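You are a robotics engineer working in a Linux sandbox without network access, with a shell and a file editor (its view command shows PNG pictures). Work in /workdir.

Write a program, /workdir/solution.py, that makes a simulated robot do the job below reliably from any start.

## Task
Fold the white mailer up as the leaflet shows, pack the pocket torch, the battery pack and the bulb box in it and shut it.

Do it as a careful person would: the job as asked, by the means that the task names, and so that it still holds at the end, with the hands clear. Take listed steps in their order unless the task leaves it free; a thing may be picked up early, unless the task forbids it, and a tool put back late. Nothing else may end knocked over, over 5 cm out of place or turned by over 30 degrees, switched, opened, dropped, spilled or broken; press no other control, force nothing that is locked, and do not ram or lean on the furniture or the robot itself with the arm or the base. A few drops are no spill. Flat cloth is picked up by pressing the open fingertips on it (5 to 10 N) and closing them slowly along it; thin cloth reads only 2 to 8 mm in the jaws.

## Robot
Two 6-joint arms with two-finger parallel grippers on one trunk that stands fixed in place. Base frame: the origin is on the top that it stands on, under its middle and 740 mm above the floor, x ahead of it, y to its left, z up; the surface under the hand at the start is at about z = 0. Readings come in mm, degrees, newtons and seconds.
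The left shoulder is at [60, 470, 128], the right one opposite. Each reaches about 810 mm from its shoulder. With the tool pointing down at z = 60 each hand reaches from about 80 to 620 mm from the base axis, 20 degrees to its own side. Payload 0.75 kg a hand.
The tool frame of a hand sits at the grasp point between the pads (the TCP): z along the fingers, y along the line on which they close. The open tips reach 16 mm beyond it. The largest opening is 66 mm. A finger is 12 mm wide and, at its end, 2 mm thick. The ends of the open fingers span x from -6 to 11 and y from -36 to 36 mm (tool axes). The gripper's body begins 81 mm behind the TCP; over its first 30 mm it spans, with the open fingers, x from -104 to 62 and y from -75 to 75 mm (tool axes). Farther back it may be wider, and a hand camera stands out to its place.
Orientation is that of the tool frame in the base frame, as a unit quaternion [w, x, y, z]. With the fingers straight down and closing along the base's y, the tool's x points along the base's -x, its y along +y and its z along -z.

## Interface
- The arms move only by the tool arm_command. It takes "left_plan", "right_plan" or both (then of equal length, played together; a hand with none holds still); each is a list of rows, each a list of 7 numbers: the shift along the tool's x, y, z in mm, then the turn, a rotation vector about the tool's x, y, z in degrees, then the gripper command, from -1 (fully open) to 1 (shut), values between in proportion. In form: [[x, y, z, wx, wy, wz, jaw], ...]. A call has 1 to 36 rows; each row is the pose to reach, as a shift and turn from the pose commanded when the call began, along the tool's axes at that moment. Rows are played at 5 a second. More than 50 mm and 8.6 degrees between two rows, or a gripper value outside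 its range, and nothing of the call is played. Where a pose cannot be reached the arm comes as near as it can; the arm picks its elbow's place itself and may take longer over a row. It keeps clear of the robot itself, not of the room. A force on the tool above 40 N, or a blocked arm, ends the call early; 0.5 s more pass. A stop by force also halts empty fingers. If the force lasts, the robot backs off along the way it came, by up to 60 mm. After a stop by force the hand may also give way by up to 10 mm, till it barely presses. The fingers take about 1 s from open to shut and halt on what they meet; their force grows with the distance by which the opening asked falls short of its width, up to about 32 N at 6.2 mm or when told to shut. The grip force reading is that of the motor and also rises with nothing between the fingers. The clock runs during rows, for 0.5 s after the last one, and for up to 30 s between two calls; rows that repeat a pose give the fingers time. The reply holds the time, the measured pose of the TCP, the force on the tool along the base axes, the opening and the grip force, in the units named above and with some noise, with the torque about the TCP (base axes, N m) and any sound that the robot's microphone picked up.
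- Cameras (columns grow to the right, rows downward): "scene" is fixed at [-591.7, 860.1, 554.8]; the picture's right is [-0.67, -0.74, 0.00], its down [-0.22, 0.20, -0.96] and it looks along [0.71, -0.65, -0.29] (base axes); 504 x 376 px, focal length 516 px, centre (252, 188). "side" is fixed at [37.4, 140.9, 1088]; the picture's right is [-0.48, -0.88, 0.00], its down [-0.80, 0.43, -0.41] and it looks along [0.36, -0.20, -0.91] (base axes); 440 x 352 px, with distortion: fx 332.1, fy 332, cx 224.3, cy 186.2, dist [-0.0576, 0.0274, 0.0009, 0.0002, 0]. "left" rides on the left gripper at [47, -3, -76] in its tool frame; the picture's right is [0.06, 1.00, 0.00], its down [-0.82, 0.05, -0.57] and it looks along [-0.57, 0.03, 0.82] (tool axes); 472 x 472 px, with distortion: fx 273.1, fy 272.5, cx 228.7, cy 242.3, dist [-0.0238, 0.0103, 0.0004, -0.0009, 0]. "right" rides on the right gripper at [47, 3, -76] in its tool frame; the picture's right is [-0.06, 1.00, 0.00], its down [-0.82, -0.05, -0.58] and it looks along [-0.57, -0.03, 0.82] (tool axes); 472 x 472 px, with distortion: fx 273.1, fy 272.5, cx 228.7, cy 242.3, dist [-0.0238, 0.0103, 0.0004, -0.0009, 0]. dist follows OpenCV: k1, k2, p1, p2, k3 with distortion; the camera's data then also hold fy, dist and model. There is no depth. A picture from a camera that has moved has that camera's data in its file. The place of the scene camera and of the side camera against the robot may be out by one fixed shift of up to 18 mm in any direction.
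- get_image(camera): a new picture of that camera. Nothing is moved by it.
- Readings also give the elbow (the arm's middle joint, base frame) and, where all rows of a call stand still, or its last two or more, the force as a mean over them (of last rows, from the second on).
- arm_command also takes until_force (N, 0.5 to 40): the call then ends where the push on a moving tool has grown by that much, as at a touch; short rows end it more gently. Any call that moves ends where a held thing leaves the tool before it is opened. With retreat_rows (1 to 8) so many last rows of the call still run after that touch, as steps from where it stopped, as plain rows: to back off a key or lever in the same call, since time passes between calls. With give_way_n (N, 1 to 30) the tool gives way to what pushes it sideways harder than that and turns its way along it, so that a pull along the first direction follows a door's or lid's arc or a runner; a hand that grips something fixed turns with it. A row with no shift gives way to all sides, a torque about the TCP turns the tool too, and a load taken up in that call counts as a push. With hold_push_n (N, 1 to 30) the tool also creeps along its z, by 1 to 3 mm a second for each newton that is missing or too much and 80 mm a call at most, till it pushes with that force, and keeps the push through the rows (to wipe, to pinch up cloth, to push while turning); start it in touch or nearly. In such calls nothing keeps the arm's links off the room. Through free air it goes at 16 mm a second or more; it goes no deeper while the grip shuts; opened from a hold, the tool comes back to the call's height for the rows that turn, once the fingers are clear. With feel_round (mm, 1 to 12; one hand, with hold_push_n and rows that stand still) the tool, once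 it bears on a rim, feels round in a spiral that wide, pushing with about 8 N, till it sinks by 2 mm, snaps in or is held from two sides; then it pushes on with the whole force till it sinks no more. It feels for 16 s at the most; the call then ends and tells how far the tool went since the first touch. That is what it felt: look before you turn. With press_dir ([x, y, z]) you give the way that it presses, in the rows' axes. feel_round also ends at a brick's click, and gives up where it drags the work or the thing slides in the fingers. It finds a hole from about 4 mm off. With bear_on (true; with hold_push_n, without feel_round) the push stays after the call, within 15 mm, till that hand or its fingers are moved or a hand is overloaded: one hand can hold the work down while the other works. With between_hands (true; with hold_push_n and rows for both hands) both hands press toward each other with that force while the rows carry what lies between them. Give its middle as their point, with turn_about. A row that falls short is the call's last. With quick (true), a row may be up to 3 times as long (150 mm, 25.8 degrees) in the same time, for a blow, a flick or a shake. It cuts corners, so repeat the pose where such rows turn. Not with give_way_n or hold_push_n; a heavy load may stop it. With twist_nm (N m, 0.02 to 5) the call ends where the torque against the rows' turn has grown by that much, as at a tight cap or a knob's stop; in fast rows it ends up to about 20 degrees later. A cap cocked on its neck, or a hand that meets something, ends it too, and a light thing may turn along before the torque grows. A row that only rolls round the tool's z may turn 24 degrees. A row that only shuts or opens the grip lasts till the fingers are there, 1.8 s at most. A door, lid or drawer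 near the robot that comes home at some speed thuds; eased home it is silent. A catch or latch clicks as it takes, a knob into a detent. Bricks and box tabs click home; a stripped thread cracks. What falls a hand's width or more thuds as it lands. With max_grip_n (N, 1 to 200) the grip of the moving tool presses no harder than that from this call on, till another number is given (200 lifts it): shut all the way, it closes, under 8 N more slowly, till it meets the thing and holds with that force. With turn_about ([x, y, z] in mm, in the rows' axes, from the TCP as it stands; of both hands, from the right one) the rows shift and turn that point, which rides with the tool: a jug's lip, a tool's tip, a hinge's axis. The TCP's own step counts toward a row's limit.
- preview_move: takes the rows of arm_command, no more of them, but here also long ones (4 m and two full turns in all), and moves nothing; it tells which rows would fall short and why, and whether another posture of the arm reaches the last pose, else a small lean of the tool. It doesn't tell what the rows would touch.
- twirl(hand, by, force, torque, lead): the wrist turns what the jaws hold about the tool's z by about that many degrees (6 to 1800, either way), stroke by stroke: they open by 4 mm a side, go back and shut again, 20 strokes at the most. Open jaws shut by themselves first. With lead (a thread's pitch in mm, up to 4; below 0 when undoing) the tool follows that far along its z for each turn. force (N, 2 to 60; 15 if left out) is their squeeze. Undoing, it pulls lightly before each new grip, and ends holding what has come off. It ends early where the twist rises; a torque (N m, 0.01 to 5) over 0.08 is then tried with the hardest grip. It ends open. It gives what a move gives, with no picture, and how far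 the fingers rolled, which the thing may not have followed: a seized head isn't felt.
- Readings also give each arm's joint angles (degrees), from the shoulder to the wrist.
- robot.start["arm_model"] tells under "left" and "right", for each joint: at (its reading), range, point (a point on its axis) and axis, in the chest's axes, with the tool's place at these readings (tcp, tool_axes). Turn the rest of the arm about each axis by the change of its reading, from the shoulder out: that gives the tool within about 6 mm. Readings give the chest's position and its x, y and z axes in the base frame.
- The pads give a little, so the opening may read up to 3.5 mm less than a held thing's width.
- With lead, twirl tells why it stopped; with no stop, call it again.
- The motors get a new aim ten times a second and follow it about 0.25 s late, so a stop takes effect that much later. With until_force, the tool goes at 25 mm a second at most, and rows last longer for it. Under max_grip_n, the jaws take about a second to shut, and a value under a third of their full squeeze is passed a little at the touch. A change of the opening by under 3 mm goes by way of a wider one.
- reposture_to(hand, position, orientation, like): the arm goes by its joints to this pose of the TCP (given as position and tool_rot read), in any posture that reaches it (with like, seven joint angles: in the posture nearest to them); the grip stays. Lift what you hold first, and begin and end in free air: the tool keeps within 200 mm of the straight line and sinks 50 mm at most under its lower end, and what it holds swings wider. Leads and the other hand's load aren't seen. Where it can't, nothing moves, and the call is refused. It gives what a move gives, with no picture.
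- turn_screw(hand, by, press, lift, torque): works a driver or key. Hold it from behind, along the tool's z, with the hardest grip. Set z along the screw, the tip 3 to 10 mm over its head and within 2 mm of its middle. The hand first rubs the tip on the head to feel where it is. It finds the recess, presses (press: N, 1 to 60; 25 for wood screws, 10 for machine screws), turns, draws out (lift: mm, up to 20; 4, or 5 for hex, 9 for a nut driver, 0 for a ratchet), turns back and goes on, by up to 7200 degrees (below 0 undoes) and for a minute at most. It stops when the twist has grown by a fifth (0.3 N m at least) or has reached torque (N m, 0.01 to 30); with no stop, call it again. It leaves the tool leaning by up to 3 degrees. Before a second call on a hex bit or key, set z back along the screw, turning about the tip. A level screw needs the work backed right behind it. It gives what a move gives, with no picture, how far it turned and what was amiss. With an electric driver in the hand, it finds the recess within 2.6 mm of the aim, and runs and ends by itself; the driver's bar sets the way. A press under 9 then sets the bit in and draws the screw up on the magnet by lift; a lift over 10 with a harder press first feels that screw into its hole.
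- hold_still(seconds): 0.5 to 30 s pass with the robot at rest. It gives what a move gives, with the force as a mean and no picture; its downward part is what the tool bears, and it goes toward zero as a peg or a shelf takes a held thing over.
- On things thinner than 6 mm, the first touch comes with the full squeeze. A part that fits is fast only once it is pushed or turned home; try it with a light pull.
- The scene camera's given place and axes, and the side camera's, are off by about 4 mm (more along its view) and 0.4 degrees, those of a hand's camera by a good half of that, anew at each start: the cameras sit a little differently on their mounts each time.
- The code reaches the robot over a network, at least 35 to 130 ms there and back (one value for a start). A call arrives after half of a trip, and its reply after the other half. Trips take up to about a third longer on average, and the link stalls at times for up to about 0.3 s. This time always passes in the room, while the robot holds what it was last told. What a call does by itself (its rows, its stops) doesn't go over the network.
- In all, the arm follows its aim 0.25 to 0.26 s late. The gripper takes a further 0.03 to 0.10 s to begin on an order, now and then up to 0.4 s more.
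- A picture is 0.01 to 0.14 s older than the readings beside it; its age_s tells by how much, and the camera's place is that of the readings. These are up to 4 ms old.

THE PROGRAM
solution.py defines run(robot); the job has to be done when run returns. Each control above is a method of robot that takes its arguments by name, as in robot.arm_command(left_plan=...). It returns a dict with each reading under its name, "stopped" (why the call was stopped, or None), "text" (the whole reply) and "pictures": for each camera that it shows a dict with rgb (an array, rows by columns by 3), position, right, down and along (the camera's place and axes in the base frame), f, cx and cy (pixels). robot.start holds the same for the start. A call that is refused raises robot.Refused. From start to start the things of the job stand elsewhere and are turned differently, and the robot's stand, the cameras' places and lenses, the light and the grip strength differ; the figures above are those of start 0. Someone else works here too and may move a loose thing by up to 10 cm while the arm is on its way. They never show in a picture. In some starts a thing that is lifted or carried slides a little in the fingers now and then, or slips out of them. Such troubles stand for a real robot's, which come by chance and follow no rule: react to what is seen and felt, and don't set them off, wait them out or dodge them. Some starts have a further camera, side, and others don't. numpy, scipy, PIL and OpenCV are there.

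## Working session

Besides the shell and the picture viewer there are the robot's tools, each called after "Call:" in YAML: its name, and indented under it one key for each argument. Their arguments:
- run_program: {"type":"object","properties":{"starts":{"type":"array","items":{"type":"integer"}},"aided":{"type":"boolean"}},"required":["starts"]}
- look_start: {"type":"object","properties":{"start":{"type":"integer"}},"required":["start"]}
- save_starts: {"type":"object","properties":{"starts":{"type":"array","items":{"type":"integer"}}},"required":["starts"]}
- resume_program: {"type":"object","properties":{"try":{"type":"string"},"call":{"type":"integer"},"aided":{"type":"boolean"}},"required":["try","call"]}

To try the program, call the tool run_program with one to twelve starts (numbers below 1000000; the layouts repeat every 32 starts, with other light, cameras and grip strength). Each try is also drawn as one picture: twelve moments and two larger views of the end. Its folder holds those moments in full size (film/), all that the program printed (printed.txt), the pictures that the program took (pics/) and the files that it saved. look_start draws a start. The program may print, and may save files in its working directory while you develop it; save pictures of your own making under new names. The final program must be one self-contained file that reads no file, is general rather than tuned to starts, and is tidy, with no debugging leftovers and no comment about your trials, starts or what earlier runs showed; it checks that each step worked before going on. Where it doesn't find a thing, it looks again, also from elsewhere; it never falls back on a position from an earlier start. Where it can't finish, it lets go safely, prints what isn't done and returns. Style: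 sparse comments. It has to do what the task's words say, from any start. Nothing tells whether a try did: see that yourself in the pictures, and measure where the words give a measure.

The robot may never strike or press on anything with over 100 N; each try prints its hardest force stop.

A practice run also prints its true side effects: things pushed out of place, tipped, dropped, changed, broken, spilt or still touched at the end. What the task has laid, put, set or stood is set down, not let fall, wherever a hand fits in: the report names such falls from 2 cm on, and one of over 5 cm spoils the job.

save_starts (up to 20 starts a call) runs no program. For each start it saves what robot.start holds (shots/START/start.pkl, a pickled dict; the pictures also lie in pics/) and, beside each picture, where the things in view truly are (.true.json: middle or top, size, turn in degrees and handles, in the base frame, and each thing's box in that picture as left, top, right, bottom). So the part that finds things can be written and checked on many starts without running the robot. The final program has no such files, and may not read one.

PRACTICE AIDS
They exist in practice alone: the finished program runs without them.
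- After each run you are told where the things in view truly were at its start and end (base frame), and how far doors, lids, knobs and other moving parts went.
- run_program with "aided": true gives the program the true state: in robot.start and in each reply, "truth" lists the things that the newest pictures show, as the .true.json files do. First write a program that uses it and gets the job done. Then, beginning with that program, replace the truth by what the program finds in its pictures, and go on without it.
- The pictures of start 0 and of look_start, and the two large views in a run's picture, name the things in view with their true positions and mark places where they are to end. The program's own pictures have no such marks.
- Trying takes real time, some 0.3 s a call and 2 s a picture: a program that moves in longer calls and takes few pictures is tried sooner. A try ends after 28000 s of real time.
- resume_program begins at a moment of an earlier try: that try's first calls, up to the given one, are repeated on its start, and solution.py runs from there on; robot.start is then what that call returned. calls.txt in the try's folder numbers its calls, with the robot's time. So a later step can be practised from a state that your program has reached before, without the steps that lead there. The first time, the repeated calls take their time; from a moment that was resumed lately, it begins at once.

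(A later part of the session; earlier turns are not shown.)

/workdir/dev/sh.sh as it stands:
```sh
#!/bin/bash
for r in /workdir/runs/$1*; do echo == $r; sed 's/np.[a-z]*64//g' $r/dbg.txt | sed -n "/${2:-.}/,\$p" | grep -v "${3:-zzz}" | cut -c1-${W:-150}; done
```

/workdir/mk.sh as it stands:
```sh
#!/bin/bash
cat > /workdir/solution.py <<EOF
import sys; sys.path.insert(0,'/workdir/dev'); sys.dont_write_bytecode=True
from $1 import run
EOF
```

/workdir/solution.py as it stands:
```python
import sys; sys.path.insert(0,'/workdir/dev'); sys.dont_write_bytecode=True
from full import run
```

```bash
cd /workdir/dev; for s in 104 105 116 117; do W=135 sh sh.sh 057_start$s 'STEP shutting' 'REFUSED' | head -25; done
```

```text
== /workdir/runs/057_start104
596 STEP shutting: M(3,-5,0) t1 r(-79,-54,240) e(-2,-3,-2) F(1,-1,3) clock 965
602 look 202 0.88 0.01 0.02 lid~1 tuck~56: M(4,-3,0)
602 work [ 20  45 180] cost 16: M(4,-3,0)
608 look 69 0.78 0.00 0.00 : M(1,-3,0)
609 propped: M(1,-7,2) l(-1,59,33) e(-1,1,1) F(5,2,2)
609 work [  0 -90  30] cost 4: M(1,-7,2)
613 look 71 0.74 0.00 0.08 : M(0,-3,0)
614 shut 1 w31.5: M(0,-3,0) r(-1,61,181) e(-1,0,1) F(0,1,2)
615 shut 2 w39.6: lid=3 tuck=76 M(0,-4,0) r(1,53,167) e(1,0,2) F(-2,1,2)
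616 shut 3 w43.6: lid=9 tuck=89 M(0,-4,0) r(1,43,156) e(0,-1,5) F(0,1,6)
617 shut 4 w41.5: lid=14 tuck=107 M(0,-4,0) r(2,28,145) e(2,0,9) F(-6,4,3)
618 shut 5 w38.5: back=90 i+=98 tuck=125 M(0,-4,0) r(2,18,132) e(3,0,9) F(-5,3,3)
619 shut 6 w40.8: lid=17 tuck=131 M(2,-9,0) r(3,6,123) e(5,1,10) F(-4,4,2)
621 shut 7 w37.5: lid=15 tuck=143 M(3,-21,0) r(1,0,112) e(5,4,10) F(0,2,5)
622 shut 8 w39.7: lid=10 tuck=134 M(2,-37,1) r(-1,-8,99) e(4,4,7) F(-2,4,4)
623 shut 9 w40.5: lid=14 tuck=131 M(0,-43,2) r(-3,-15,93) e(1,1,6) F(-7,6,0)
625 shut 10 w40.6: lid=20 M(0,-43,2) r(-2,-18,89) e(-1,-1,7) F(-10,8,1)
626 shut 11 w61.9: tuck=99 M(1,-49,2) r(0,-28,83) e(0,-2,10) F(-9,7,3)
627 shut 12 w62.2: lid=16 tuck=94 M(1,-49,2) r(0,-33,84) e(0,-3,15) F(3,-5,7)
628 shut 13 w63.0: lid=11 M(2,-50,2) r(2,-33,88) e(1,-1,27) F(0,-5,14)
629 shut 14 w63.5: lid=5 M(2,-54,-1) r(5,-35,93) e(5,1,37) F(0,-3,18)
630 shut 15 w63.3: M(2,-54,-1) r(6,-35,94) e(6,1,40) F(-9,3,25)
632 above 26.0: tuck=96 M(3,-55,-1) r(7,-36,93) e(6,1,40) F(-6,2,31)
637 shut done: lid=8 tuck=86 M(6,-57,-6) l(329,-33,170) e(0,0,0) F(-1,1,-2)
== /workdir/runs/057_start105
641 STEP shutting: M(1,-6,-1) r(-74,-54,244) e(0,0,2) F(1,-1,2) clock 1063
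647 look 317 0.79 0.02 0.02 lid~-2 tuck~59: M(1,-4,-1)
647 work [ 20  45 180] cost 16: M(1,-4,-1)
653 look 78 0.78 0.00 0.01 : M(2,-1,0)
654 propped: M(2,-3,1) l(-1,60,32) e(-1,2,0) F(5,2,1)
654 work [  0 -90  30] cost 5: M(2,-3,1)
659 look 68 0.73 0.00 0.05 : M(3,-6,0)
660 shut 1 w32.1: M(3,-6,0) r(-1,63,178) e(-1,0,-1) F(1,0,3)
661 shut 2 w39.4: lid=6 tuck=75 M(3,-6,0) r(0,50,167) e(0,0,2) F(2,0,3)
662 shut 3 w43.9: lid=10 tuck=91 M(3,-6,1) r(1,40,155) e(0,-1,5) F(0,1,6)
663 shut 4 w39.9: back=87 tuck=115 M(4,-8,1) r(1,25,143) e(1,-1,7) F(0,2,5)
664 shut 5 w39.0: back=90 lid=5 tuck=133 w+=95 M(4,-17,1) r(1,15,131) e(2,0,7) F(-4,3,3)
665 shut 6 w39.7: lid=8 tuck=138 M(4,-21,1) r(1,5,122) e(2,1,8) F(-3,4,4)
667 shut 7 w40.1: lid=10 M(5,-26,1) r(3,0,111) e(5,5,9) F(-6,7,3)
668 shut 8 w40.1: tuck=133 M(3,-38,1) r(0,-9,101) e(4,5,8) F(-5,7,2)
669 shut 9 w40.2: lid=16 M(3,-38,1) r(1,-12,95) e(5,6,10) F(-6,6,3)
671 shut 10 w40.1: lid=21 tuck=129 M(3,-40,1) r(2,-15,89) e(6,7,11) F(-6,8,5)
672 shut 11 w63.0: lid=24 tuck=94 M(3,-43,1) r(-1,-29,81) e(4,6,13) F(-8,8,6)
673 shut 12 w63.3: lid=20 tuck=91 M(2,-47,-1) r(0,-32,84) e(4,6,20) F(4,-5,10)
674 shut 13 w63.6: lid=16 tuck=89 M(2,-51,-4) r(2,-35,88) e(5,4,28) F(0,-3,16)
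675 shut 14 w63.6: lid=10 M(1,-56,-8) r(5,-38,94) e(7,2,38) F(-1,-1,19)
676 shut 15 w63.8: M(1,-56,-8) r(6,-38,94) e(7,2,42) F(-5,1,28)
678 above 28.4: tuck=95 M(2,-56,-8) r(6,-39,94) e(8,2,42) F(-5,1,33)
683 shut done: tuck=86 M(-1,-58,-9) l(333,-31,169) e(0,0,-1) F(0,1,-4)
== /workdir/runs/057_start116
697 STEP shutting: M(-1,2,0) t1 r(-79,-55,242) e(-1,0,0) F(0,1,1) clock 1133
703 look 332 0.80 0.01 0.01 lid~-3 tuck~58: r+=82 M(-1,5,-1)
703 work [ 35  45 180] cost 17: M(-1,5,-1)
709 look 62 0.72 0.00 0.17 : M(2,5,0)
710 propped: M(2,0,2) l(-1,58,32) e(-1,0,0) F(4,2,2)
710 work [  0 -90  30] cost 5: M(2,0,2)
715 look 69 0.74 0.00 0.07 : M(3,1,0)
716 shut 1 w32.0: M(3,1,0) r(0,64,180) e(0,-1,1) F(1,1,2)
717 shut 2 w40.1: lid=4 tuck=72 M(3,1,0) r(1,50,168) e(1,1,3) F(-6,3,-1)
718 shut 3 w43.0: lid=9 tuck=93 M(3,1,0) r(1,40,154) e(1,0,3) F(-1,1,5)
719 shut 4 w41.2: back=86 lid=12 tuck=108 M(3,1,0) r(1,25,145) e(2,0,8) F(-5,3,2)
720 shut 5 w39.8: back=91 tuck=124 M(3,1,0) r(1,14,131) e(3,-1,8) F(-7,4,3)
721 shut 6 w39.7: lid=20 tuck=128 M(3,1,0) r(2,6,123) e(4,2,10) F(-6,4,4)
723 shut 7 w39.9: lid=31 M(3,1,0) r(2,-4,113) e(4,2,12) F(-4,5,3)
724 shut 8 w40.2: lid=42 tuck=130 M(2,1,0) r(0,-11,103) e(3,2,13) F(-4,5,3)
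725 shut 9 w40.3: lid=50 M(3,2,0) r(0,-16,94) e(3,0,13) F(-4,5,5)
727 shut 10 w40.3: lid=57 M(3,2,0) r(0,-20,87) e(3,-2,13) F(-6,6,4)
728 shut 11 w61.7: front=87 lid=60 tuck=111 M(3,5,-1) t2 r(0,-25,79) e(2,2,14) F(-3,3,8)
729 shut 12 w62.1: front=83 lid=66 tuck=102 M(5,2,0) r(2,-29,75) e(4,4,12) F(6,-6,6)
730 shut 13 w61.4: lid=76 tuck=97 M(5,-2,0) t1 r(2,-33,69) e(5,6,9) F(4,-2,4)
731 shut 14 w61.4: lid=84 tuck=94 M(5,-5,1) r(2,-36,67) e(7,6,8) F(7,-5,4)
732 shut 15 w61.8: M(5,-6,1) r(2,-37,67) e(7,6,12) F(0,3,8)
734 above 1.0: M(5,-6,1) r(2,-37,66) e(7,6,11) F(0,1,14)
739 shut done: lid=72 tuck=98 M(4,-7,0) l(334,-37,170) e(-1,0,0) F(-1,1,-3)
== /workdir/runs/057_start117
687 STEP shutting: M(2,-5,0) r(-76,-57,242) e(-1,-1,-2) F(-1,1,1) clock 1101
693 look 332 0.77 0.02 0.01 lid~-2 tuck~57: M(2,-3,0)
693 work [35 55  0] cost 15: M(2,-3,0)
699 look 61 0.77 0.00 0.09 : M(3,2,0)
700 propped: M(2,-5,3) l(-1,59,33) e(-1,1,1) F(5,3,3)
700 work [  0 -90  30] cost 5: M(2,-5,3)
705 look 77 0.80 0.00 0.03 : M(-1,-3,1)
706 shut 1 w32.2: M(-1,-3,1) r(-1,60,182) e(-1,0,2) F(0,1,2)
707 shut 2 w40.1: lid=6 tuck=69 M(-1,-4,1) r(0,46,171) e(0,0,6) F(0,1,4)
708 shut 3 w43.3: back=86 tuck=92 M(-1,-4,1) r(1,38,155) e(1,0,5) F(1,1,4)
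709 shut 4 w39.5: back=88 lid=15 tuck=105 M(-1,-4,1) r(1,22,145) e(1,0,10) F(-5,2,2)
710 shut 5 w42.8: back=91 lid=18 tuck=118 M(0,-4,1) r(1,10,131) e(2,-2,11) F(-5,3,3)
711 shut 6 w39.8: lid=21 tuck=129 M(0,-12,1) r(1,1,123) e(2,-1,13) F(-5,3,2)
713 shut 7 w39.7: lid=33 tuck=131 M(0,-12,1) r(1,-8,111) e(3,-2,13) F(-5,4,4)
714 shut 8 w39.9: lid=42 M(0,-11,1) r(1,-14,101) e(3,-3,14) F(-4,4,3)
715 shut 9 w40.4: lid=49 M(0,-11,1) r(0,-18,93) e(2,-3,15) F(-6,5,5)
717 shut 10 w40.5: lid=55 M(-1,-11,1) r(0,-20,87) e(2,-4,15) F(-4,4,5)
718 shut 11 w62.0: lid=62 tuck=109 M(-1,-5,1) r(1,-25,75) e(2,1,12) F(-7,8,4)
719 shut 12 w62.0: lid=73 tuck=102 M(-1,-5,1) r(1,-31,69) e(3,2,7) F(7,-8,4)
720 shut 13 w62.0: lid=78 tuck=99 M(-1,-5,1) r(1,-33,68) e(3,5,5) F(7,-6,2)
721 shut 14 w61.9: lid=85 tuck=94 M(-1,-8,2) r(2,-38,65) e(5,6,5) F(8,-6,3)
722 shut 15 w61.9: lid=91 tuck=89 M(-1,-8,2) r(1,-38,60) e(4,6,3) F(3,-1,4)
724 above -4.2: M(-1,-8,2) r(1,-38,59) e(4,6,2) F(-2,3,7)
729 shut done: M(-1,-8,2) l(328,-35,171) e(0,0,1) F(-1,0,-4)
```

```bash
cd /workdir/dev; W=150 sh sh.sh 057_start127 'STEP the left wing' | head -42; W=150 sh sh.sh 057_start114 'STEP the right wall' | head -30
```

```text
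== /workdir/runs/057_start127
480 STEP the left wing: M(1,1,-1) r(-4,-4,183) e(0,-1,-3) F(5,-6,0) clock 776
482 look 197 0.81 0.01 0.01 : M(1,0,-1)
482 work [30  1] cost 1: M(1,0,-1)
485 look 78 0.80 0.00 0.20 : M(3,0,-1)
487 seized 8.8: M(3,0,-1) r(-85,-17,42) e(0,1,-2) F(5,-6,0)
489 carried: M(2,-2,-1) t1 r(-84,-18,44) e(0,0,0) F(-6,6,-1)
492 look 281 0.87 0.01 0.03 lid~4 wing+~2: M(0,-1,-1)
492 work [50  1] cost 4: M(0,-1,-1)
497 look 195 0.61 0.01 0.02 : M(1,-1,-1)
501 wing+ twisted 2.1: w+=84 M(2,0,-1) l(80,49,121) e(2,0,1) F(9,6,0)
504 wing+ left: w+=42 M(2,0,-1) l(128,23,187) e(0,2,-1) F(-1,1,-5)
508 look 317 0.93 0.01 0.02 lid~1 wing+~43: M(1,-5,-1)
508 work [ 0 90 15] cost 7: M(1,-5,-1)
514 look 51 0.70 0.01 0.13 : M(0,-4,-1)
515 wing over: w+=166 M(0,-5,-1) l(36,53,121) e(1,-2,2) F(4,3,0)
519 wing done: w+=96 M(0,-5,-1) l(123,69,138) e(-1,-1,3) F(-4,-3,-3)
523 look 293 0.82 0.02 0.04 lid~-1 wing+~96: M(1,-12,-1)
523 STEP the tuck flap: M(1,-12,-1) l(-28,40,287) e(1,-1,5) F(2,0,-1) clock 849
529 look 6 0.03 0.30 0.31 : back=91 r-=82 tuck=8 M(61,-178,-21)
531 look 6 0.03 0.96 0.10 : lid=4 tuck=11 M(62,-196,-23) t2
533 look 14 0.05 0.98 0.02 : lid=1 tuck=13 M(62,-196,-23)
534 TROUBLE the mailer is not made out: M(62,-196,-23) l(47,-136,304) e(1,-2,3) F(1,1,-4)
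537 STEP the tuck flap: M(62,-196,-23) r(-366,-41,223) e(-2,-1,-1) F(0,-2,-4) clock 870
539 look 9 0.02 0.51 0.33 : lid=5 tuck=98 M(64,-192,-23) t24
542 look 0 0.00 1.00 0.00 : lid=1 tuck=52 M(61,-196,-22)
544 look 0 0.00 1.00 0.00 : M(61,-196,-22)
545 TROUBLE the mailer is not made out: M(61,-196,-22) l(140,87,348) e(1,0,2) F(0,1,-4)
547 STEP the tuck flap: M(61,-196,-22) r(-366,-41,226) e(-2,-1,2) F(0,-2,-1) clock 881
549 look 7 0.03 0.95 0.17 : M(61,-196,-22)
552 look 0 0.00 1.00 0.00 : M(61,-196,-22)
554 look 0 0.00 1.00 0.00 : M(61,-196,-22)
555 TROUBLE the mailer is not made out: M(61,-196,-22) l(28,70,380) e(1,-1,3) F(8,5,-8)
557 STEP the tuck flap: M(61,-196,-22) r(-366,-42,228) e(-2,-1,3) F(0,-1,0) clock 893
559 look 6 0.02 0.95 0.15 : M(61,-196,-22)
561 look 3 0.01 1.00 0.00 : M(61,-196,-22)
563 look 0 0.00 1.00 0.00 : M(61,-196,-22)
564 TROUBLE the mailer is not made out: M(61,-196,-22) l(28,71,385) e(1,0,7) F(-6,-4,6)
566 STEP the tuck flap: M(61,-196,-22) r(-366,-42,228) e(-2,-1,4) F(0,-1,-1) clock 902
569 look 0 0.00 0.99 0.03 : i+=99 M(61,-196,-22)
572 look 0 0.00 1.00 0.00 : M(61,-196,-22)
574 look 0 0.00 1.00 0.00 : M(61,-196,-22)
== /workdir/runs/057_start114
385 STEP the right wall: M(2,5,1) r(-98,15,155) e(0,0,-1) F(-1,3,0) clock 612
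388 look 239 0.79 0.00 0.01 front~91 back~83: M(2,4,1)
388 work [60  1] cost 2: M(2,4,1)
391 look 354 0.89 0.00 0.08 : M(5,7,1)
394 upright: back=87 M(5,7,1) r(-160,43,153) e(0,1,-1) F(1,0,-3)
397 look 279 0.86 0.00 0.01 front~91 back~87: M(2,5,1)
397 work 1 cost 27: M(2,5,1)
400 look 65 0.76 0.00 0.10 : M(0,9,1)
404 prised 62.0: i-=35 M(0,8,1) r(-184,-14,22) e(-1,1,3) F(-8,9,19)
407 look 77 0.79 0.00 0.00 inner-~12: i-=14 M(0,6,1)
407 work [ 0 90  0] cost 8: M(0,6,1)
413 look 91 0.74 0.00 0.10 : M(-4,10,1)
418 rim: back=79 be-=89 i-=63 o-=89 r-=63 M(-1,6,1) r(-88,-22,35) e(1,-2,1) F(0,-1,5)
419 rolled: i-=86 r-=70 M(-2,7,1) r(-77,-24,19) e(-2,-4,1) F(-5,4,1)
  420 !! stopped in row 1 (right hand): the held thing left the tool; the commanded pose is now the measured one
423 turn 8.8: i-=110 M(0,4,1) t1 r(-86,-25,17) e(-1,-4,3) F(-7,3,4)
427 turn 8.8: back=81 i-=112 r-=68 M(-1,2,2) t2 r(-86,-24,18) e(-1,-4,3) F(-6,4,3)
431 turn 8.8: i-=114 r-=66 M(-1,1,2) t2 r(-87,-24,17) e(-1,-3,2) F(-6,4,2)
435 turn 8.4: M(-1,1,2) t2 r(-86,-23,16) e(-1,-3,2) F(-6,3,3)
439 turn 8.5: M(-1,1,2) t2 r(-86,-23,17) e(-1,-3,2) F(-7,4,4)
442 side done: be-=79 i-=70 o+=2 o-=52 r-=39 M(-5,5,2) t3 r(-86,-21,104) e(-1,-1,-1) F(1,0,-3)
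443 TROUBLE the tabs of a side wall do not click home: M(-5,5,2) t3 r(-86,-21,104) e(-1,-1,-1) F(1,0,-3)
447 STEP the right wall: front=88 o+=0 M(-4,7,1) r(-87,-25,160) e(-2,-3,0) F(1,1,-3) clock 720
454 look 320 0.72 0.02 0.14 : M(1,0,1)
454 work [30  1] cost 3: M(1,0,1)
458 look 190 0.74 0.00 0.00 : M(2,1,1)
460 seized 2.4: M(1,1,1) l(23,-52,45) e(-2,1,1) F(6,4,0)
462 look 209 0.81 0.00 0.07 front~89 back~81 outer-~54 rim-~58 inner-~39: M(1,2,1)
462 work [60  1] cost 2: M(1,2,1)
```

```bash
cd /workdir; ls; wc -l src/*.py; cat dev/mk.sh; cat dev/build.py
```

```text
bak
dev
mk.sh
pics
rs.sh
runs
shots
solution.py
src
start0
tbl.py
tbl2.py
tbl3.py
  160 src/a_geo.py
  111 src/b_model.py
  206 src/c_see.py
  331 src/d_arm.py
  200 src/e_look.py
  239 src/f_hands.py
  388 src/g_job.py
 1635 total
import glob
def source(): return ''.join(open(f).read() for f in sorted(glob.glob('/workdir/src/?_*.py')))
if __name__=='__main__': open('/workdir/solution.py','w').write(source())cat: dev/mk.sh: No such file or directory
```

```bash
cd /workdir; cat src/g_job.py
```

```text
# ---------------------------------------------------------------- the job

FRONT = ['front', 'front ear+', 'front ear-']
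BACK = ['back', 'back ear+', 'back ear-', 'lid', 'tuck', 'wing+', 'wing-']
WALLS = {'front': (), 'back': ()}
# where the hands reach best for the long walls, the side walls, the packing, the left wing and the lid
FOR_WALLS, FOR_SIDES = planar(218, -118, 0), planar(290, -90, 90)
FOR_PACKING = {'left': planar(290, 20, 90), 'right': planar(290, -50, 90)}
FOR_WING, FOR_LID = planar(310, -20, 90), planar(310, 45, 90)
# place in the mailer, the hand's tilt away from the lid, its rolls, and whether it grips the item lengthwise
PACKING = {TORCH: ((12, 22), 26, (90, -90), False), BATTERY: ((22, -20), 3, (180,), True),
           BULB: ((-38, -16), 3, (180,), False)}


class Job(Hands):
    def prise(self, arm, name, length, along, peak=40):
        """Raises a flat flap: one fingertip stands by its crease, the other pinches its cut edge and lifts it."""
        def plan(finger):
            H = self.M @ crease(name, self.angles)
            return [H @ tool(aim(180, tilt - a, 90 * finger), [length - 61, along, z], w, finger) for a, z, w in track]

        lifting = (0, 0, 0, 0, 0, 2, 5, 8, *np.linspace(12, peak, 7), *[peak] * 12)
        track = [(0, 25, 66), (0, .5, 66), (0, .5, 63), *[(a, .5, 60) for a in lifting]]
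        for tilt in (2.4, 2.9, 2, 2.6, 3.2):
            if self.bent(name) > 9.5:
                return
            poses = self.work(arm, plan, (1, -1), 66, [name])
            self.move(arm, *poses[:2], mm=6)
            self.bear(arm, 8)
            self.follow(arm, poses[2:10], openings=[45] * 8, max_grip_n=6)
            arm.press = 13
            self.follow(arm, poses[10:])
            self.note(f'prised {arm.width}')
            self.grip(arm, 66, max_grip_n=200)
            arm.press = 0
            self.move(arm, raised(poses[-1], 20), raised(poses[0], 45), degrees=8)
            self.settle(arm, 3)
            self.adopt(self.weigh(self.picture(arm), [self.M], {name: (12, 24)}, (12, 12, 4), WIDE[1:]), [name])
        need(self.bent(name) > 9.5, f'the {name} flap does not come up')

    def sweep(self, arm, track, moving, turns=(0,), rolls=(90, -90), leans=(0,), holder=None):
        """Poses that take a fingertip along a track of (point, crease frame, tilt, opening).

        The hand points against the frame's z, tilted toward its crease; a negative opening names the leading finger."""
        def plan(variant):
            turn, roll, lean = variant
            return [self.M @ tool(H[:3, :3] @ aim(180 + turn, tilt, roll) @ rot(EY * lean * sin(roll)), point, w, -sin(roll))
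                    for point, H, tilt, w in track]

        return self.work(arm, plan, list(itertools.product(turns, rolls, leans)), abs(track[0][3]), moving, holder)

    def wedge(self, name, bent, radius, along, tilt):
        """A row of a track that squeezes a flap toward its parent, with a fingertip behind each."""
        angles = {**self.angles, **bent}
        H, point = crease(name, angles), on_flap(name, angles, radius, along)
        return point, H, tilt, -max(0, (apply(inv(H), point)[2] + 2.5) / sin(tilt))

    def arc(self, name, along, rows, opening=0):
        H = crease(name, self.angles)
        return [(on_flap(name, {**self.angles, name: a}, r, along), H, tilt, opening) for a, r, tilt in rows]

    def lay_out(self):
        """Sets aside the items that are in the way and slides the blank to where both hands reach it."""
        walls_up = folded({'front': 90, 'back': 90}, GRID_PANEL, GRID_AT)[::2]
        later = [(blend(FOR_WALLS, FOR_SIDES, t), walls_up, 22 + 8 * t) for t in np.linspace(0, 1, 9)]
        later.append((FOR_WALLS, GRID_AT[::2], 30))
        for _ in range(11):
            self.park(self.left)
            self.survey(self.right)
            steps, places = self.way_to(FOR_WALLS)
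            swept = later + [(M, GRID_AT[::2], 18) for M in places]
            keep_off = np.concatenate([np.c_[apply(M, P), np.full(len(P), margin)] for M, P, margin in swept])
            for name in ITEMS:
                if self.holder(name) or distance(item_spheres(name, self.seek(name)), keep_off) < 0:
                    self.put_aside(self.pick(name), keep_off)
            self.note(f'view steps {steps.ravel()}')
            if alike(self.M, FOR_WALLS, 14, 5):
                return
            step = steps.sum(0) * [1, 1, 0] if abs(steps[1, 2]) < 4 else steps[0] if norm(steps[0]) > 15 else steps[1]
            self.park(self.left)
            self.slide(step / np.ceil(max(1, abs(step[2]) / 85)) * (1, 1, 1.15))
        need(alike(self.M, FOR_WALLS, 35, 10), 'the blank does not get to its place')

    def fold_front(self):
        arm, holder = self.right, self.left
        self.park(holder)
        self.survey(arm, {'front': (20, 55, 88)})
        if self.bent('front') < 80:
            self.prise(arm, 'front', 62.5, 40)
            rows = [(25, 85, 45), (0, 75, 45), (3, 53, 45)] + [(a, 53 - a / 25, 45) for a in (*range(15, 151, 15), 154)]
            holding = [(15, 38, -90)], [{'front': a} for a in (60, 120, 150)]
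            poses = self.sweep(arm, self.arc('front', 30, rows), FRONT, (0, 20, -20), holder=holding)
            self.move(arm, *poses[:3], mm=6)
            self.move(arm, *poses[3:], mm=10)
            self.call('hold_still', seconds=10)
            self.note('over')
            self.move(arm, *poses[:5:-1], raised(poses[0], 50), mm=15)
            self.angles.update({'front': 88, 'front ear+': -12, 'front ear-': -12})
            self.note('front done#')
            self.lift_off(holder)
            self.park(holder)
            self.survey(arm, {'front': (20, 55), 'front ear+': (), 'front ear-': ()})
        need(self.bent('front') > 78, 'the front wall does not stay up')

    def fold_back(self):
        arm, holder = self.left, self.right
        holding = [(-185, -12, 30), (-185, -12, 0), (-185, -12, 60), (180, -12, 150)], [{'back': a} for a in range(30, 151, 20)]
        self.park(holder)
        self.survey(arm, {'back': (35, 70, 88), 'tuck': (20,)})
        if self.bent('back') < 45:
            self.prise(arm, 'tuck', 56.8, 0)
            rows = [(10, 240, 40), (0, 230, 40), (2, 205, 40)] + [(a, 204, max(40, 10 + a / 3)) for a in range(10, 141, 10)]
            poses = self.sweep(arm, self.arc('back', -20, rows, 66), BACK, (0, 20, -20), holder=holding)
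            self.move(arm, *poses[:3], mm=6)
            self.move(arm, *poses[3:], mm=15, rest=12)
            self.note('over')
            self.move(arm, *poses[:10:-1], pose(None, self.M[:3, :3] @ [0, 170, 5]) @ poses[11], mm=15)
            self.angles['back'], holding = 70, None
            self.note('raised#')
        if self.bent('back') < 80:
            rows = [(35, 110, 55), (50, 50, 55)] + [(a, 50 - a / 40, 55) for a in (*range(60, 151, 15), 154)]
            poses = self.sweep(arm, self.arc('back', -45, rows), BACK, (0, 15, -15), holder=holding)
            self.move(arm, *poses, mm=8)
            self.insist(arm, poses[-1])
            self.call('hold_still', seconds=10)
            self.note('dwelt')
            self.move(arm, *poses[:2:-1], poses[0], mm=12)
            self.angles['back'] = 88
            self.note('back done#')
            self.lift_off(holder)
            self.park(arm)
            self.survey(holder, {'back': (35, 65), 'lid': (), 'tuck': ()})
        need(self.bent('back') > 78, 'the back wall does not stay up')

    def bring(self, side, wall, goal):
        self.seize(side, wall, None if alike(self.M, goal) else goal)

    def fold_ears(self, side):
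        arm, H = self.hands[side], crease('outer' + MARK[side], {})
        names = [f'{wall} ear{MARK[side]}' for wall in ('back', 'front')]
        self.bring(-side, 'front', FOR_SIDES)
        self.survey(arm, {**WALLS, **dict.fromkeys(names, (0, 45, 85))})
        for name, way, twist in zip(names, (side, -side), (22, 10)):
            if self.bent(name) > 65:
                continue
            track = [(on_flap(name, {**self.angles, name: a}, 38, 17 * way, 5),
                      H @ planar(0, 0, -way * np.interp(a, (0, 150), (-5, twist))), 52, 0)
                     for a in (-50, *range(-30, 136, 15), 145)]
            track.insert(0, (track[0][0] + [55 * side, 0, 40], *track[0][1:]))
            poses = self.sweep(arm, track, [name], (0, 10, -10), (90, -90, 180))
            self.move(arm, *poses, mm=8, rest=18)
            self.note('ear over')
            self.move(arm, *poses[:8:-1], back(poses[9], 50), mm=15)
            self.angles[name] = 86
            self.note('ear done#')
        self.survey(arm, {**WALLS, **dict.fromkeys(names, (0, 45))})
        need(min(map(self.bent, names)) > 60, 'an ear does not stay in')

    def upright(self, arm, side):
        """Takes the lid by a wing and brings the back wall upright."""
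        def plan(variant):
            A, B = (self.across('lid', {'back': a}, 55, -100 * side, *variant) for a in ((self.bent('back') + 90) / 2, 94))
            return [back(A, 65), A, B, back(B, 70)]

        poses = self.work(arm, plan, list(itertools.product(-side * np.array([45, 60, 75]), (1, -1))), 66)
        self.move(arm, *poses[:3], openings=[66, 66, 6], mm=8, rest=6)
        self.grip(arm, 50)
        self.move(arm, poses[3], mm=20)
        self.angles['back'] = 88
        self.note('upright')
        self.survey(arm, WALLS)

    def fold_side(self, side):
        """Raises a side wall and rolls its inner half over, between the fingers, till the tabs are in their slots."""
        arm = self.hands[side]
        names = outer, rim, inner = [part + MARK[side] for part in ('outer', 'rim', 'inner')]
        self.seize(-side, 'front' if side < 0 else 'outer')
        self.survey(arm, {**WALLS, **({outer: (0, 55), rim: (0, 55), inner: ()} if self.bent(inner) > 9.5 else {})})
        if side < 0 and self.bent('back') < 87:
            self.upright(arm, side)
        self.prise(arm, inner, 60.7, -15 * side, 36)
        H = crease(outer, self.angles)

        def row(wall, top, flap, radius, tilt, opening):
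            point = on_flap(inner, {outer: wall, rim: top, inner: flap}, radius, -20 * side)
            return point, H, tilt, -(min(66, (90.5 - side * point[0]) / cos(tilt)) if opening is None else opening)

        rise = [(0, 0, 25, 85, 40, 0), (0, 0, 0, 75, 40, 0), (0, 0, 3, 51, 40, 0), (0, 0, 20, 50, 40, 0),
                (12, 8, 24, 49, 40, 0), *[(wall, 8, 26, 49, 42, 0) for wall in (25, 40, 55, 70, 82, 93)]]
        leave = [(wall, 0, 10, 49, 48, 0) for wall in (70, 45, 20)]
        roll = [(20, 3, 15, 8, 52, 0), (40, 3, 15, 8, 52, 0), (55, 3, 15, 8, 48, 20), (70, 3, 15, 8, 44, 50),
                (88, 3, 15, 8, 40, 66), (90, 25, 18, 9, 40, 66), (90, 50, 20, 11, 40, 66), (90, 75, 22, 14, 40, 66),
                (90, 100, 25, 19, 40, 66)]
        lower = [(90, 95, 40, 31, 32, None), (90, 90, 55, 42, 24, None), (90, 85, 72, 47, 17, None)]
        track = [row(*r) for r in rise + leave + roll + lower]
        track += [(np.array([side * (90.3 - w * cos(tilt) / 2), -20, 15 + w * sin(tilt) / 2]), H, tilt, 0)
                  for tilt, w in ((15, 20), (7, 14), (0, 10), (-6, 10))]
        poses, openings = self.sweep(arm, track, names), [abs(r[3]) for r in track]
        self.move(arm, *poses[:11], mm=8, rest=12)
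        self.angles[outer], self.clicks = 55, 0
        self.move(arm, *poses[11:15], mm=12)
        self.move(arm, *poses[15:19], openings=openings[15:19], mm=7)
        self.move(arm, *poses[19:23], openings=openings[19:23], mm=4, rest=15)
        self.note('rim')
        self.angles.update({rim: 55, inner: 35})
        self.move(arm, *poses[23:26], openings=openings[23:26], mm=5)
        self.note('rolled')
        for _ in range(5):
            self.move(arm, poses[-4], openings=[26], mm=5)
            self.grip(arm, 0, max_grip_n=200)
            self.move(arm, *poses[-3:], mm=3, degrees=2.5)
            self.note(f'turn {arm.width}')
            self.grip(arm, 26)
            if self.clicks >= 2:
                break
        self.move(arm, poses[-2], raised(poses[-2], 90), mm=15)
        self.note('side done#')
        need(self.clicks >= 2, 'the tabs of a side wall do not click home')
        self.angles.update(dict.fromkeys([*names, 'back ear' + MARK[side], 'front ear' + MARK[side]], 90))

    def put_in(self, name):
        def plan(roll):
            T = self.M @ tool(aim(90, tilt, roll) @ rot(EY * arm.lean), [x, y + tilt / 10, CARD + 4.5 + tilt / 12])
            return [back(T, 90), T]

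        (x, y), tilt, rolls, lengthwise = PACKING[name]
        if not self.holder(name):
            arm = self.nearer(self.seek(name)[:3, 3])
            if not alike(self.M, FOR_PACKING[arm.name]):
                self.seize(-1, 'outer', FOR_PACKING[arm.name])
            self.release(self.right)
            self.park(self.other(arm))
            self.survey(arm, {'lid': ()})
        arm = self.pick(name, lengthwise)
        self.set_down(arm, self.work(arm, plan, rolls, None)[1], 90)
        self.inside.add(name)
        self.note('put#')

    def pack(self):
        def within(place):
            return np.all(np.abs(apply(inv(self.M), place[:3, 3])[:2]) < (78, 52))

        for name in PACKING:
            if name not in self.inside:
                self.put_in(name)
        self.park(self.left)
        view = self.survey(self.right, tilts=(4, 9)).view
        for name in PACKING:
            if not any(within(place) for _, place in view.find(name, CARD)):
                self.note(f'view unseen {name}')
                if self.search(name) and not within(self.items[name]):
                    self.inside.remove(name)
        need(len(self.inside) == len(PACKING), 'an item lies outside the mailer')

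    def twist(self, arm, name, steps, radius, along, leans, rest):
        """Takes a flap between the fingers and turns it through the steps (lid, flap); the last two ease it back."""
        def plan(variant):
            way = [self.across(name, {'lid': lid, name: flap}, radius, along, *variant) for lid, flap in steps]
            return [back(way[0], 85), *way, back(way[-1], 85)]

        steps = [(self.bent('lid'), self.bent(name)), *steps]
        poses = self.work(arm, plan, list(itertools.product(leans, (1, -1))), 46, [name] + ['lid'] * (name == 'tuck'))
        self.move(arm, *poses[:2], mm=10)
        self.grip(arm, 0, max_grip_n=200)
        self.move(arm, *poses[2:-3], mm=7, rest=rest)
        self.note(f'{name} twisted {arm.width}#')
        self.move(arm, *poses[-3:-1], mm=10, degrees=6)
        self.grip(arm, 36)
        self.move(arm, poses[-1], mm=15)
        self.angles[name] = steps[-1][1]
        self.note(f'{name} left')

    def bend_tuck(self):
        self.bring(1, 'outer', FOR_LID)
        self.survey(self.right, {'lid': (14,), 'tuck': (20, 56)})
        if self.bent('tuck') < 48:
            steps = [(-4, 40), (-8, 52), (-11, 65), (-13, 80), (-15, 95), (-16, 106), (-6, 80), (3, 58)]
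            self.twist(self.right, 'tuck', steps, 11, 0, (40, 50), 20)
            self.survey(self.right, {'lid': (14,), 'tuck': (20,)})
        need(self.bent('tuck') > 45, 'the tuck flap does not stay bent')

    def fold_wing(self, side):
        """Bends a wing half way, as pushing on a flat one would only tip the lid, then squeezes it onto the lid."""
        arm, name = self.hands[side], 'wing' + MARK[side]
        self.bring(-side, 'outer', FOR_WING if side > 0 else FOR_LID)
        self.bear(self.other(arm), 8)
        self.survey(arm, {'lid': (14,), name: (0, 45, 95)})
        if self.bent(name) < 25:
            steps = [(self.bent('lid'), a) for a in (25, 45, 65, 84, 64, 42)]
            self.twist(arm, name, steps, 15, 56 * side, side * np.array([20, 35, 50]), 8)
            self.survey(arm, {'lid': (14,), name: (0,)})
        need(self.bent(name) > 25, 'a wing does not stay bent')
        if self.bent(name) < 88:
            first = min(60, self.bent(name)) - 20
            track = [self.wedge(name, {name: a}, 43, 55 * side, min(120, 180 - a / 2))
                     for a in (first, *np.linspace(first, 100, 5), 120, 140, 160, 168)]
            track[0] = (track[0][0] + track[0][1][:3, :3] @ [45, 0, -25], *track[0][1:])
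            poses, openings = self.sweep(arm, track, [name], leans=side * np.array([15, 30, 42])), [abs(r[3]) for r in track]
            self.move(arm, *poses[1:], openings=openings[1:], mm=7)
            self.note('wing over')
            self.call('hold_still', seconds=5)
            self.move(arm, *poses[-2:3:-1], openings=openings[-2:3:-1], mm=15)
            self.move(arm, back(poses[4], 60), mm=15)
            self.angles[name] = 95
            self.note('wing done#')
            self.survey(arm, {'lid': (14,), name: (0, 50)})
        need(self.bent(name) > 84, 'a wing does not stay folded')

    def prop(self, arm):
        """Stands the open fingers against the back wall, so that the mailer cannot slide away."""
        def plan(variant):
            T = self.M @ tool(rot(EY * variant[0]) @ aim(-90, *variant[1:]), [0, 58, 32])
            return [back(T, 45), T]

        self.move(arm, *self.work(arm, plan, list(itertools.product((0, 20, 35), (45, 55), (0, 180))), 66), mm=6)
        self.note('propped')

    def shut(self):
        """Squeezes the tuck flap toward the lid, steers it in behind the front wall and presses the lid down."""
        arm = self.right
        self.release(self.left)
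        self.park(self.left)
        self.survey(arm, {'lid': (0, 15, 30, 50), 'tuck': ()})
        self.prop(self.left)
        start, tuck = self.bent('lid'), self.bent('tuck')
        steps = [(start, tuck, 116), (start, tuck, 116), (3, 80, 120), (8, 100, 124), (20, 112, 124),
                 *[(lid, 118, 124) for lid in (30, 40, 50, 58, 64, 69)]] if start < 72 else []
        track = [self.wedge('tuck', {'lid': max(lid, start), 'tuck': tuck}, 33, 0, tilt) for lid, tuck, tilt in steps]
        for lid, tilt in ((72, 126), (77, 138), (83, 150), (90, 165), (93, 168)):
            angles = {**self.angles, 'lid': lid}
            track.append((on_flap('lid', angles, 67, 0, 2.5), crease('tuck', angles), tilt, 62))
        track[0] = (track[0][0] + track[0][1][:3, :3] @ [28, 0, -35], *track[0][1:])
        poses, lag = self.sweep(arm, track, ['lid', 'tuck', 'wing+', 'wing-'], leans=(0, 15, 30, 45)), np.zeros(3)
        for i in range(1, len(poses)):
            self.move(arm, pose(None, lag) @ poses[i], openings=[abs(track[i][3])], mm=7, degrees=3)
            if 2 < i < len(poses) - 2:
                lag += .7 * (poses[i] - arm.at)[:3, 3]
                lag *= min(1, 14 / (norm(lag) + .01))
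            self.note(f'shut {i} w{arm.width}' + '#' * (i in (7, 10)))
        self.bear(arm, 8)
        self.call('hold_still', seconds=10)
        above = (arm.at - poses[-1])[2, 3]
        self.note(f'above {above:.1f}')
        self.lift_off(arm)
        self.angles.update(lid=90, tuck=90)
        self.move(self.left, back(self.left.goal, 45))
        self.park(self.left)
        self.note('shut done#')
        need(self.survey(arm, tilts=(42,)).stray < .08 and above < 12, 'the lid does not stay shut')

    def finish(self):
        self.recover()
        for arm in self.arms:
            if arm.holds:
                self.put_aside(arm, np.c_[apply(self.M, folded(self.angles, GRID_PANEL, GRID_AT)), np.full(len(GRID_AT), 20)])
            self.park(arm)

    def steps(self):
        return [('finding the things', self.take_stock), ('laying the blank ready', self.lay_out),
                ('the front wall', self.fold_front), ('the back wall', self.fold_back),
                ('the left ears', lambda: self.fold_ears(1)), ('the right ears', lambda: self.fold_ears(-1)),
                ('the right wall', lambda: self.fold_side(-1)), ('the left wall', lambda: self.fold_side(1)),
                ('packing', self.pack), ('the left wing', lambda: self.fold_wing(1)), ('the tuck flap', self.bend_tuck),
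                ('the right wing', lambda: self.fold_wing(-1)), ('shutting', self.shut)]

    def do(self):
        steps = self.steps()
        while steps and self.failures < 5:
            try:
                self.note(f'STEP {steps[0][0]}')
                steps[0][1]()
                steps, self.failures = steps[1:], 0
            except (Trouble, self.robot.Refused) as trouble:
                print(f'At {steps[0][0]}: {trouble}')
                self.note(f'TROUBLE {trouble}#')
                self.failures += 1
                self.recover()
        print('Not done: ' + ', '.join(what for what, _ in steps) if steps else 'The mailer is folded, packed and shut.')
        try:
            self.finish()
        except (Trouble, self.robot.Refused) as trouble:
            print(f'At taking the hands away: {trouble}')


def run(robot):
    Job(robot).do()
```

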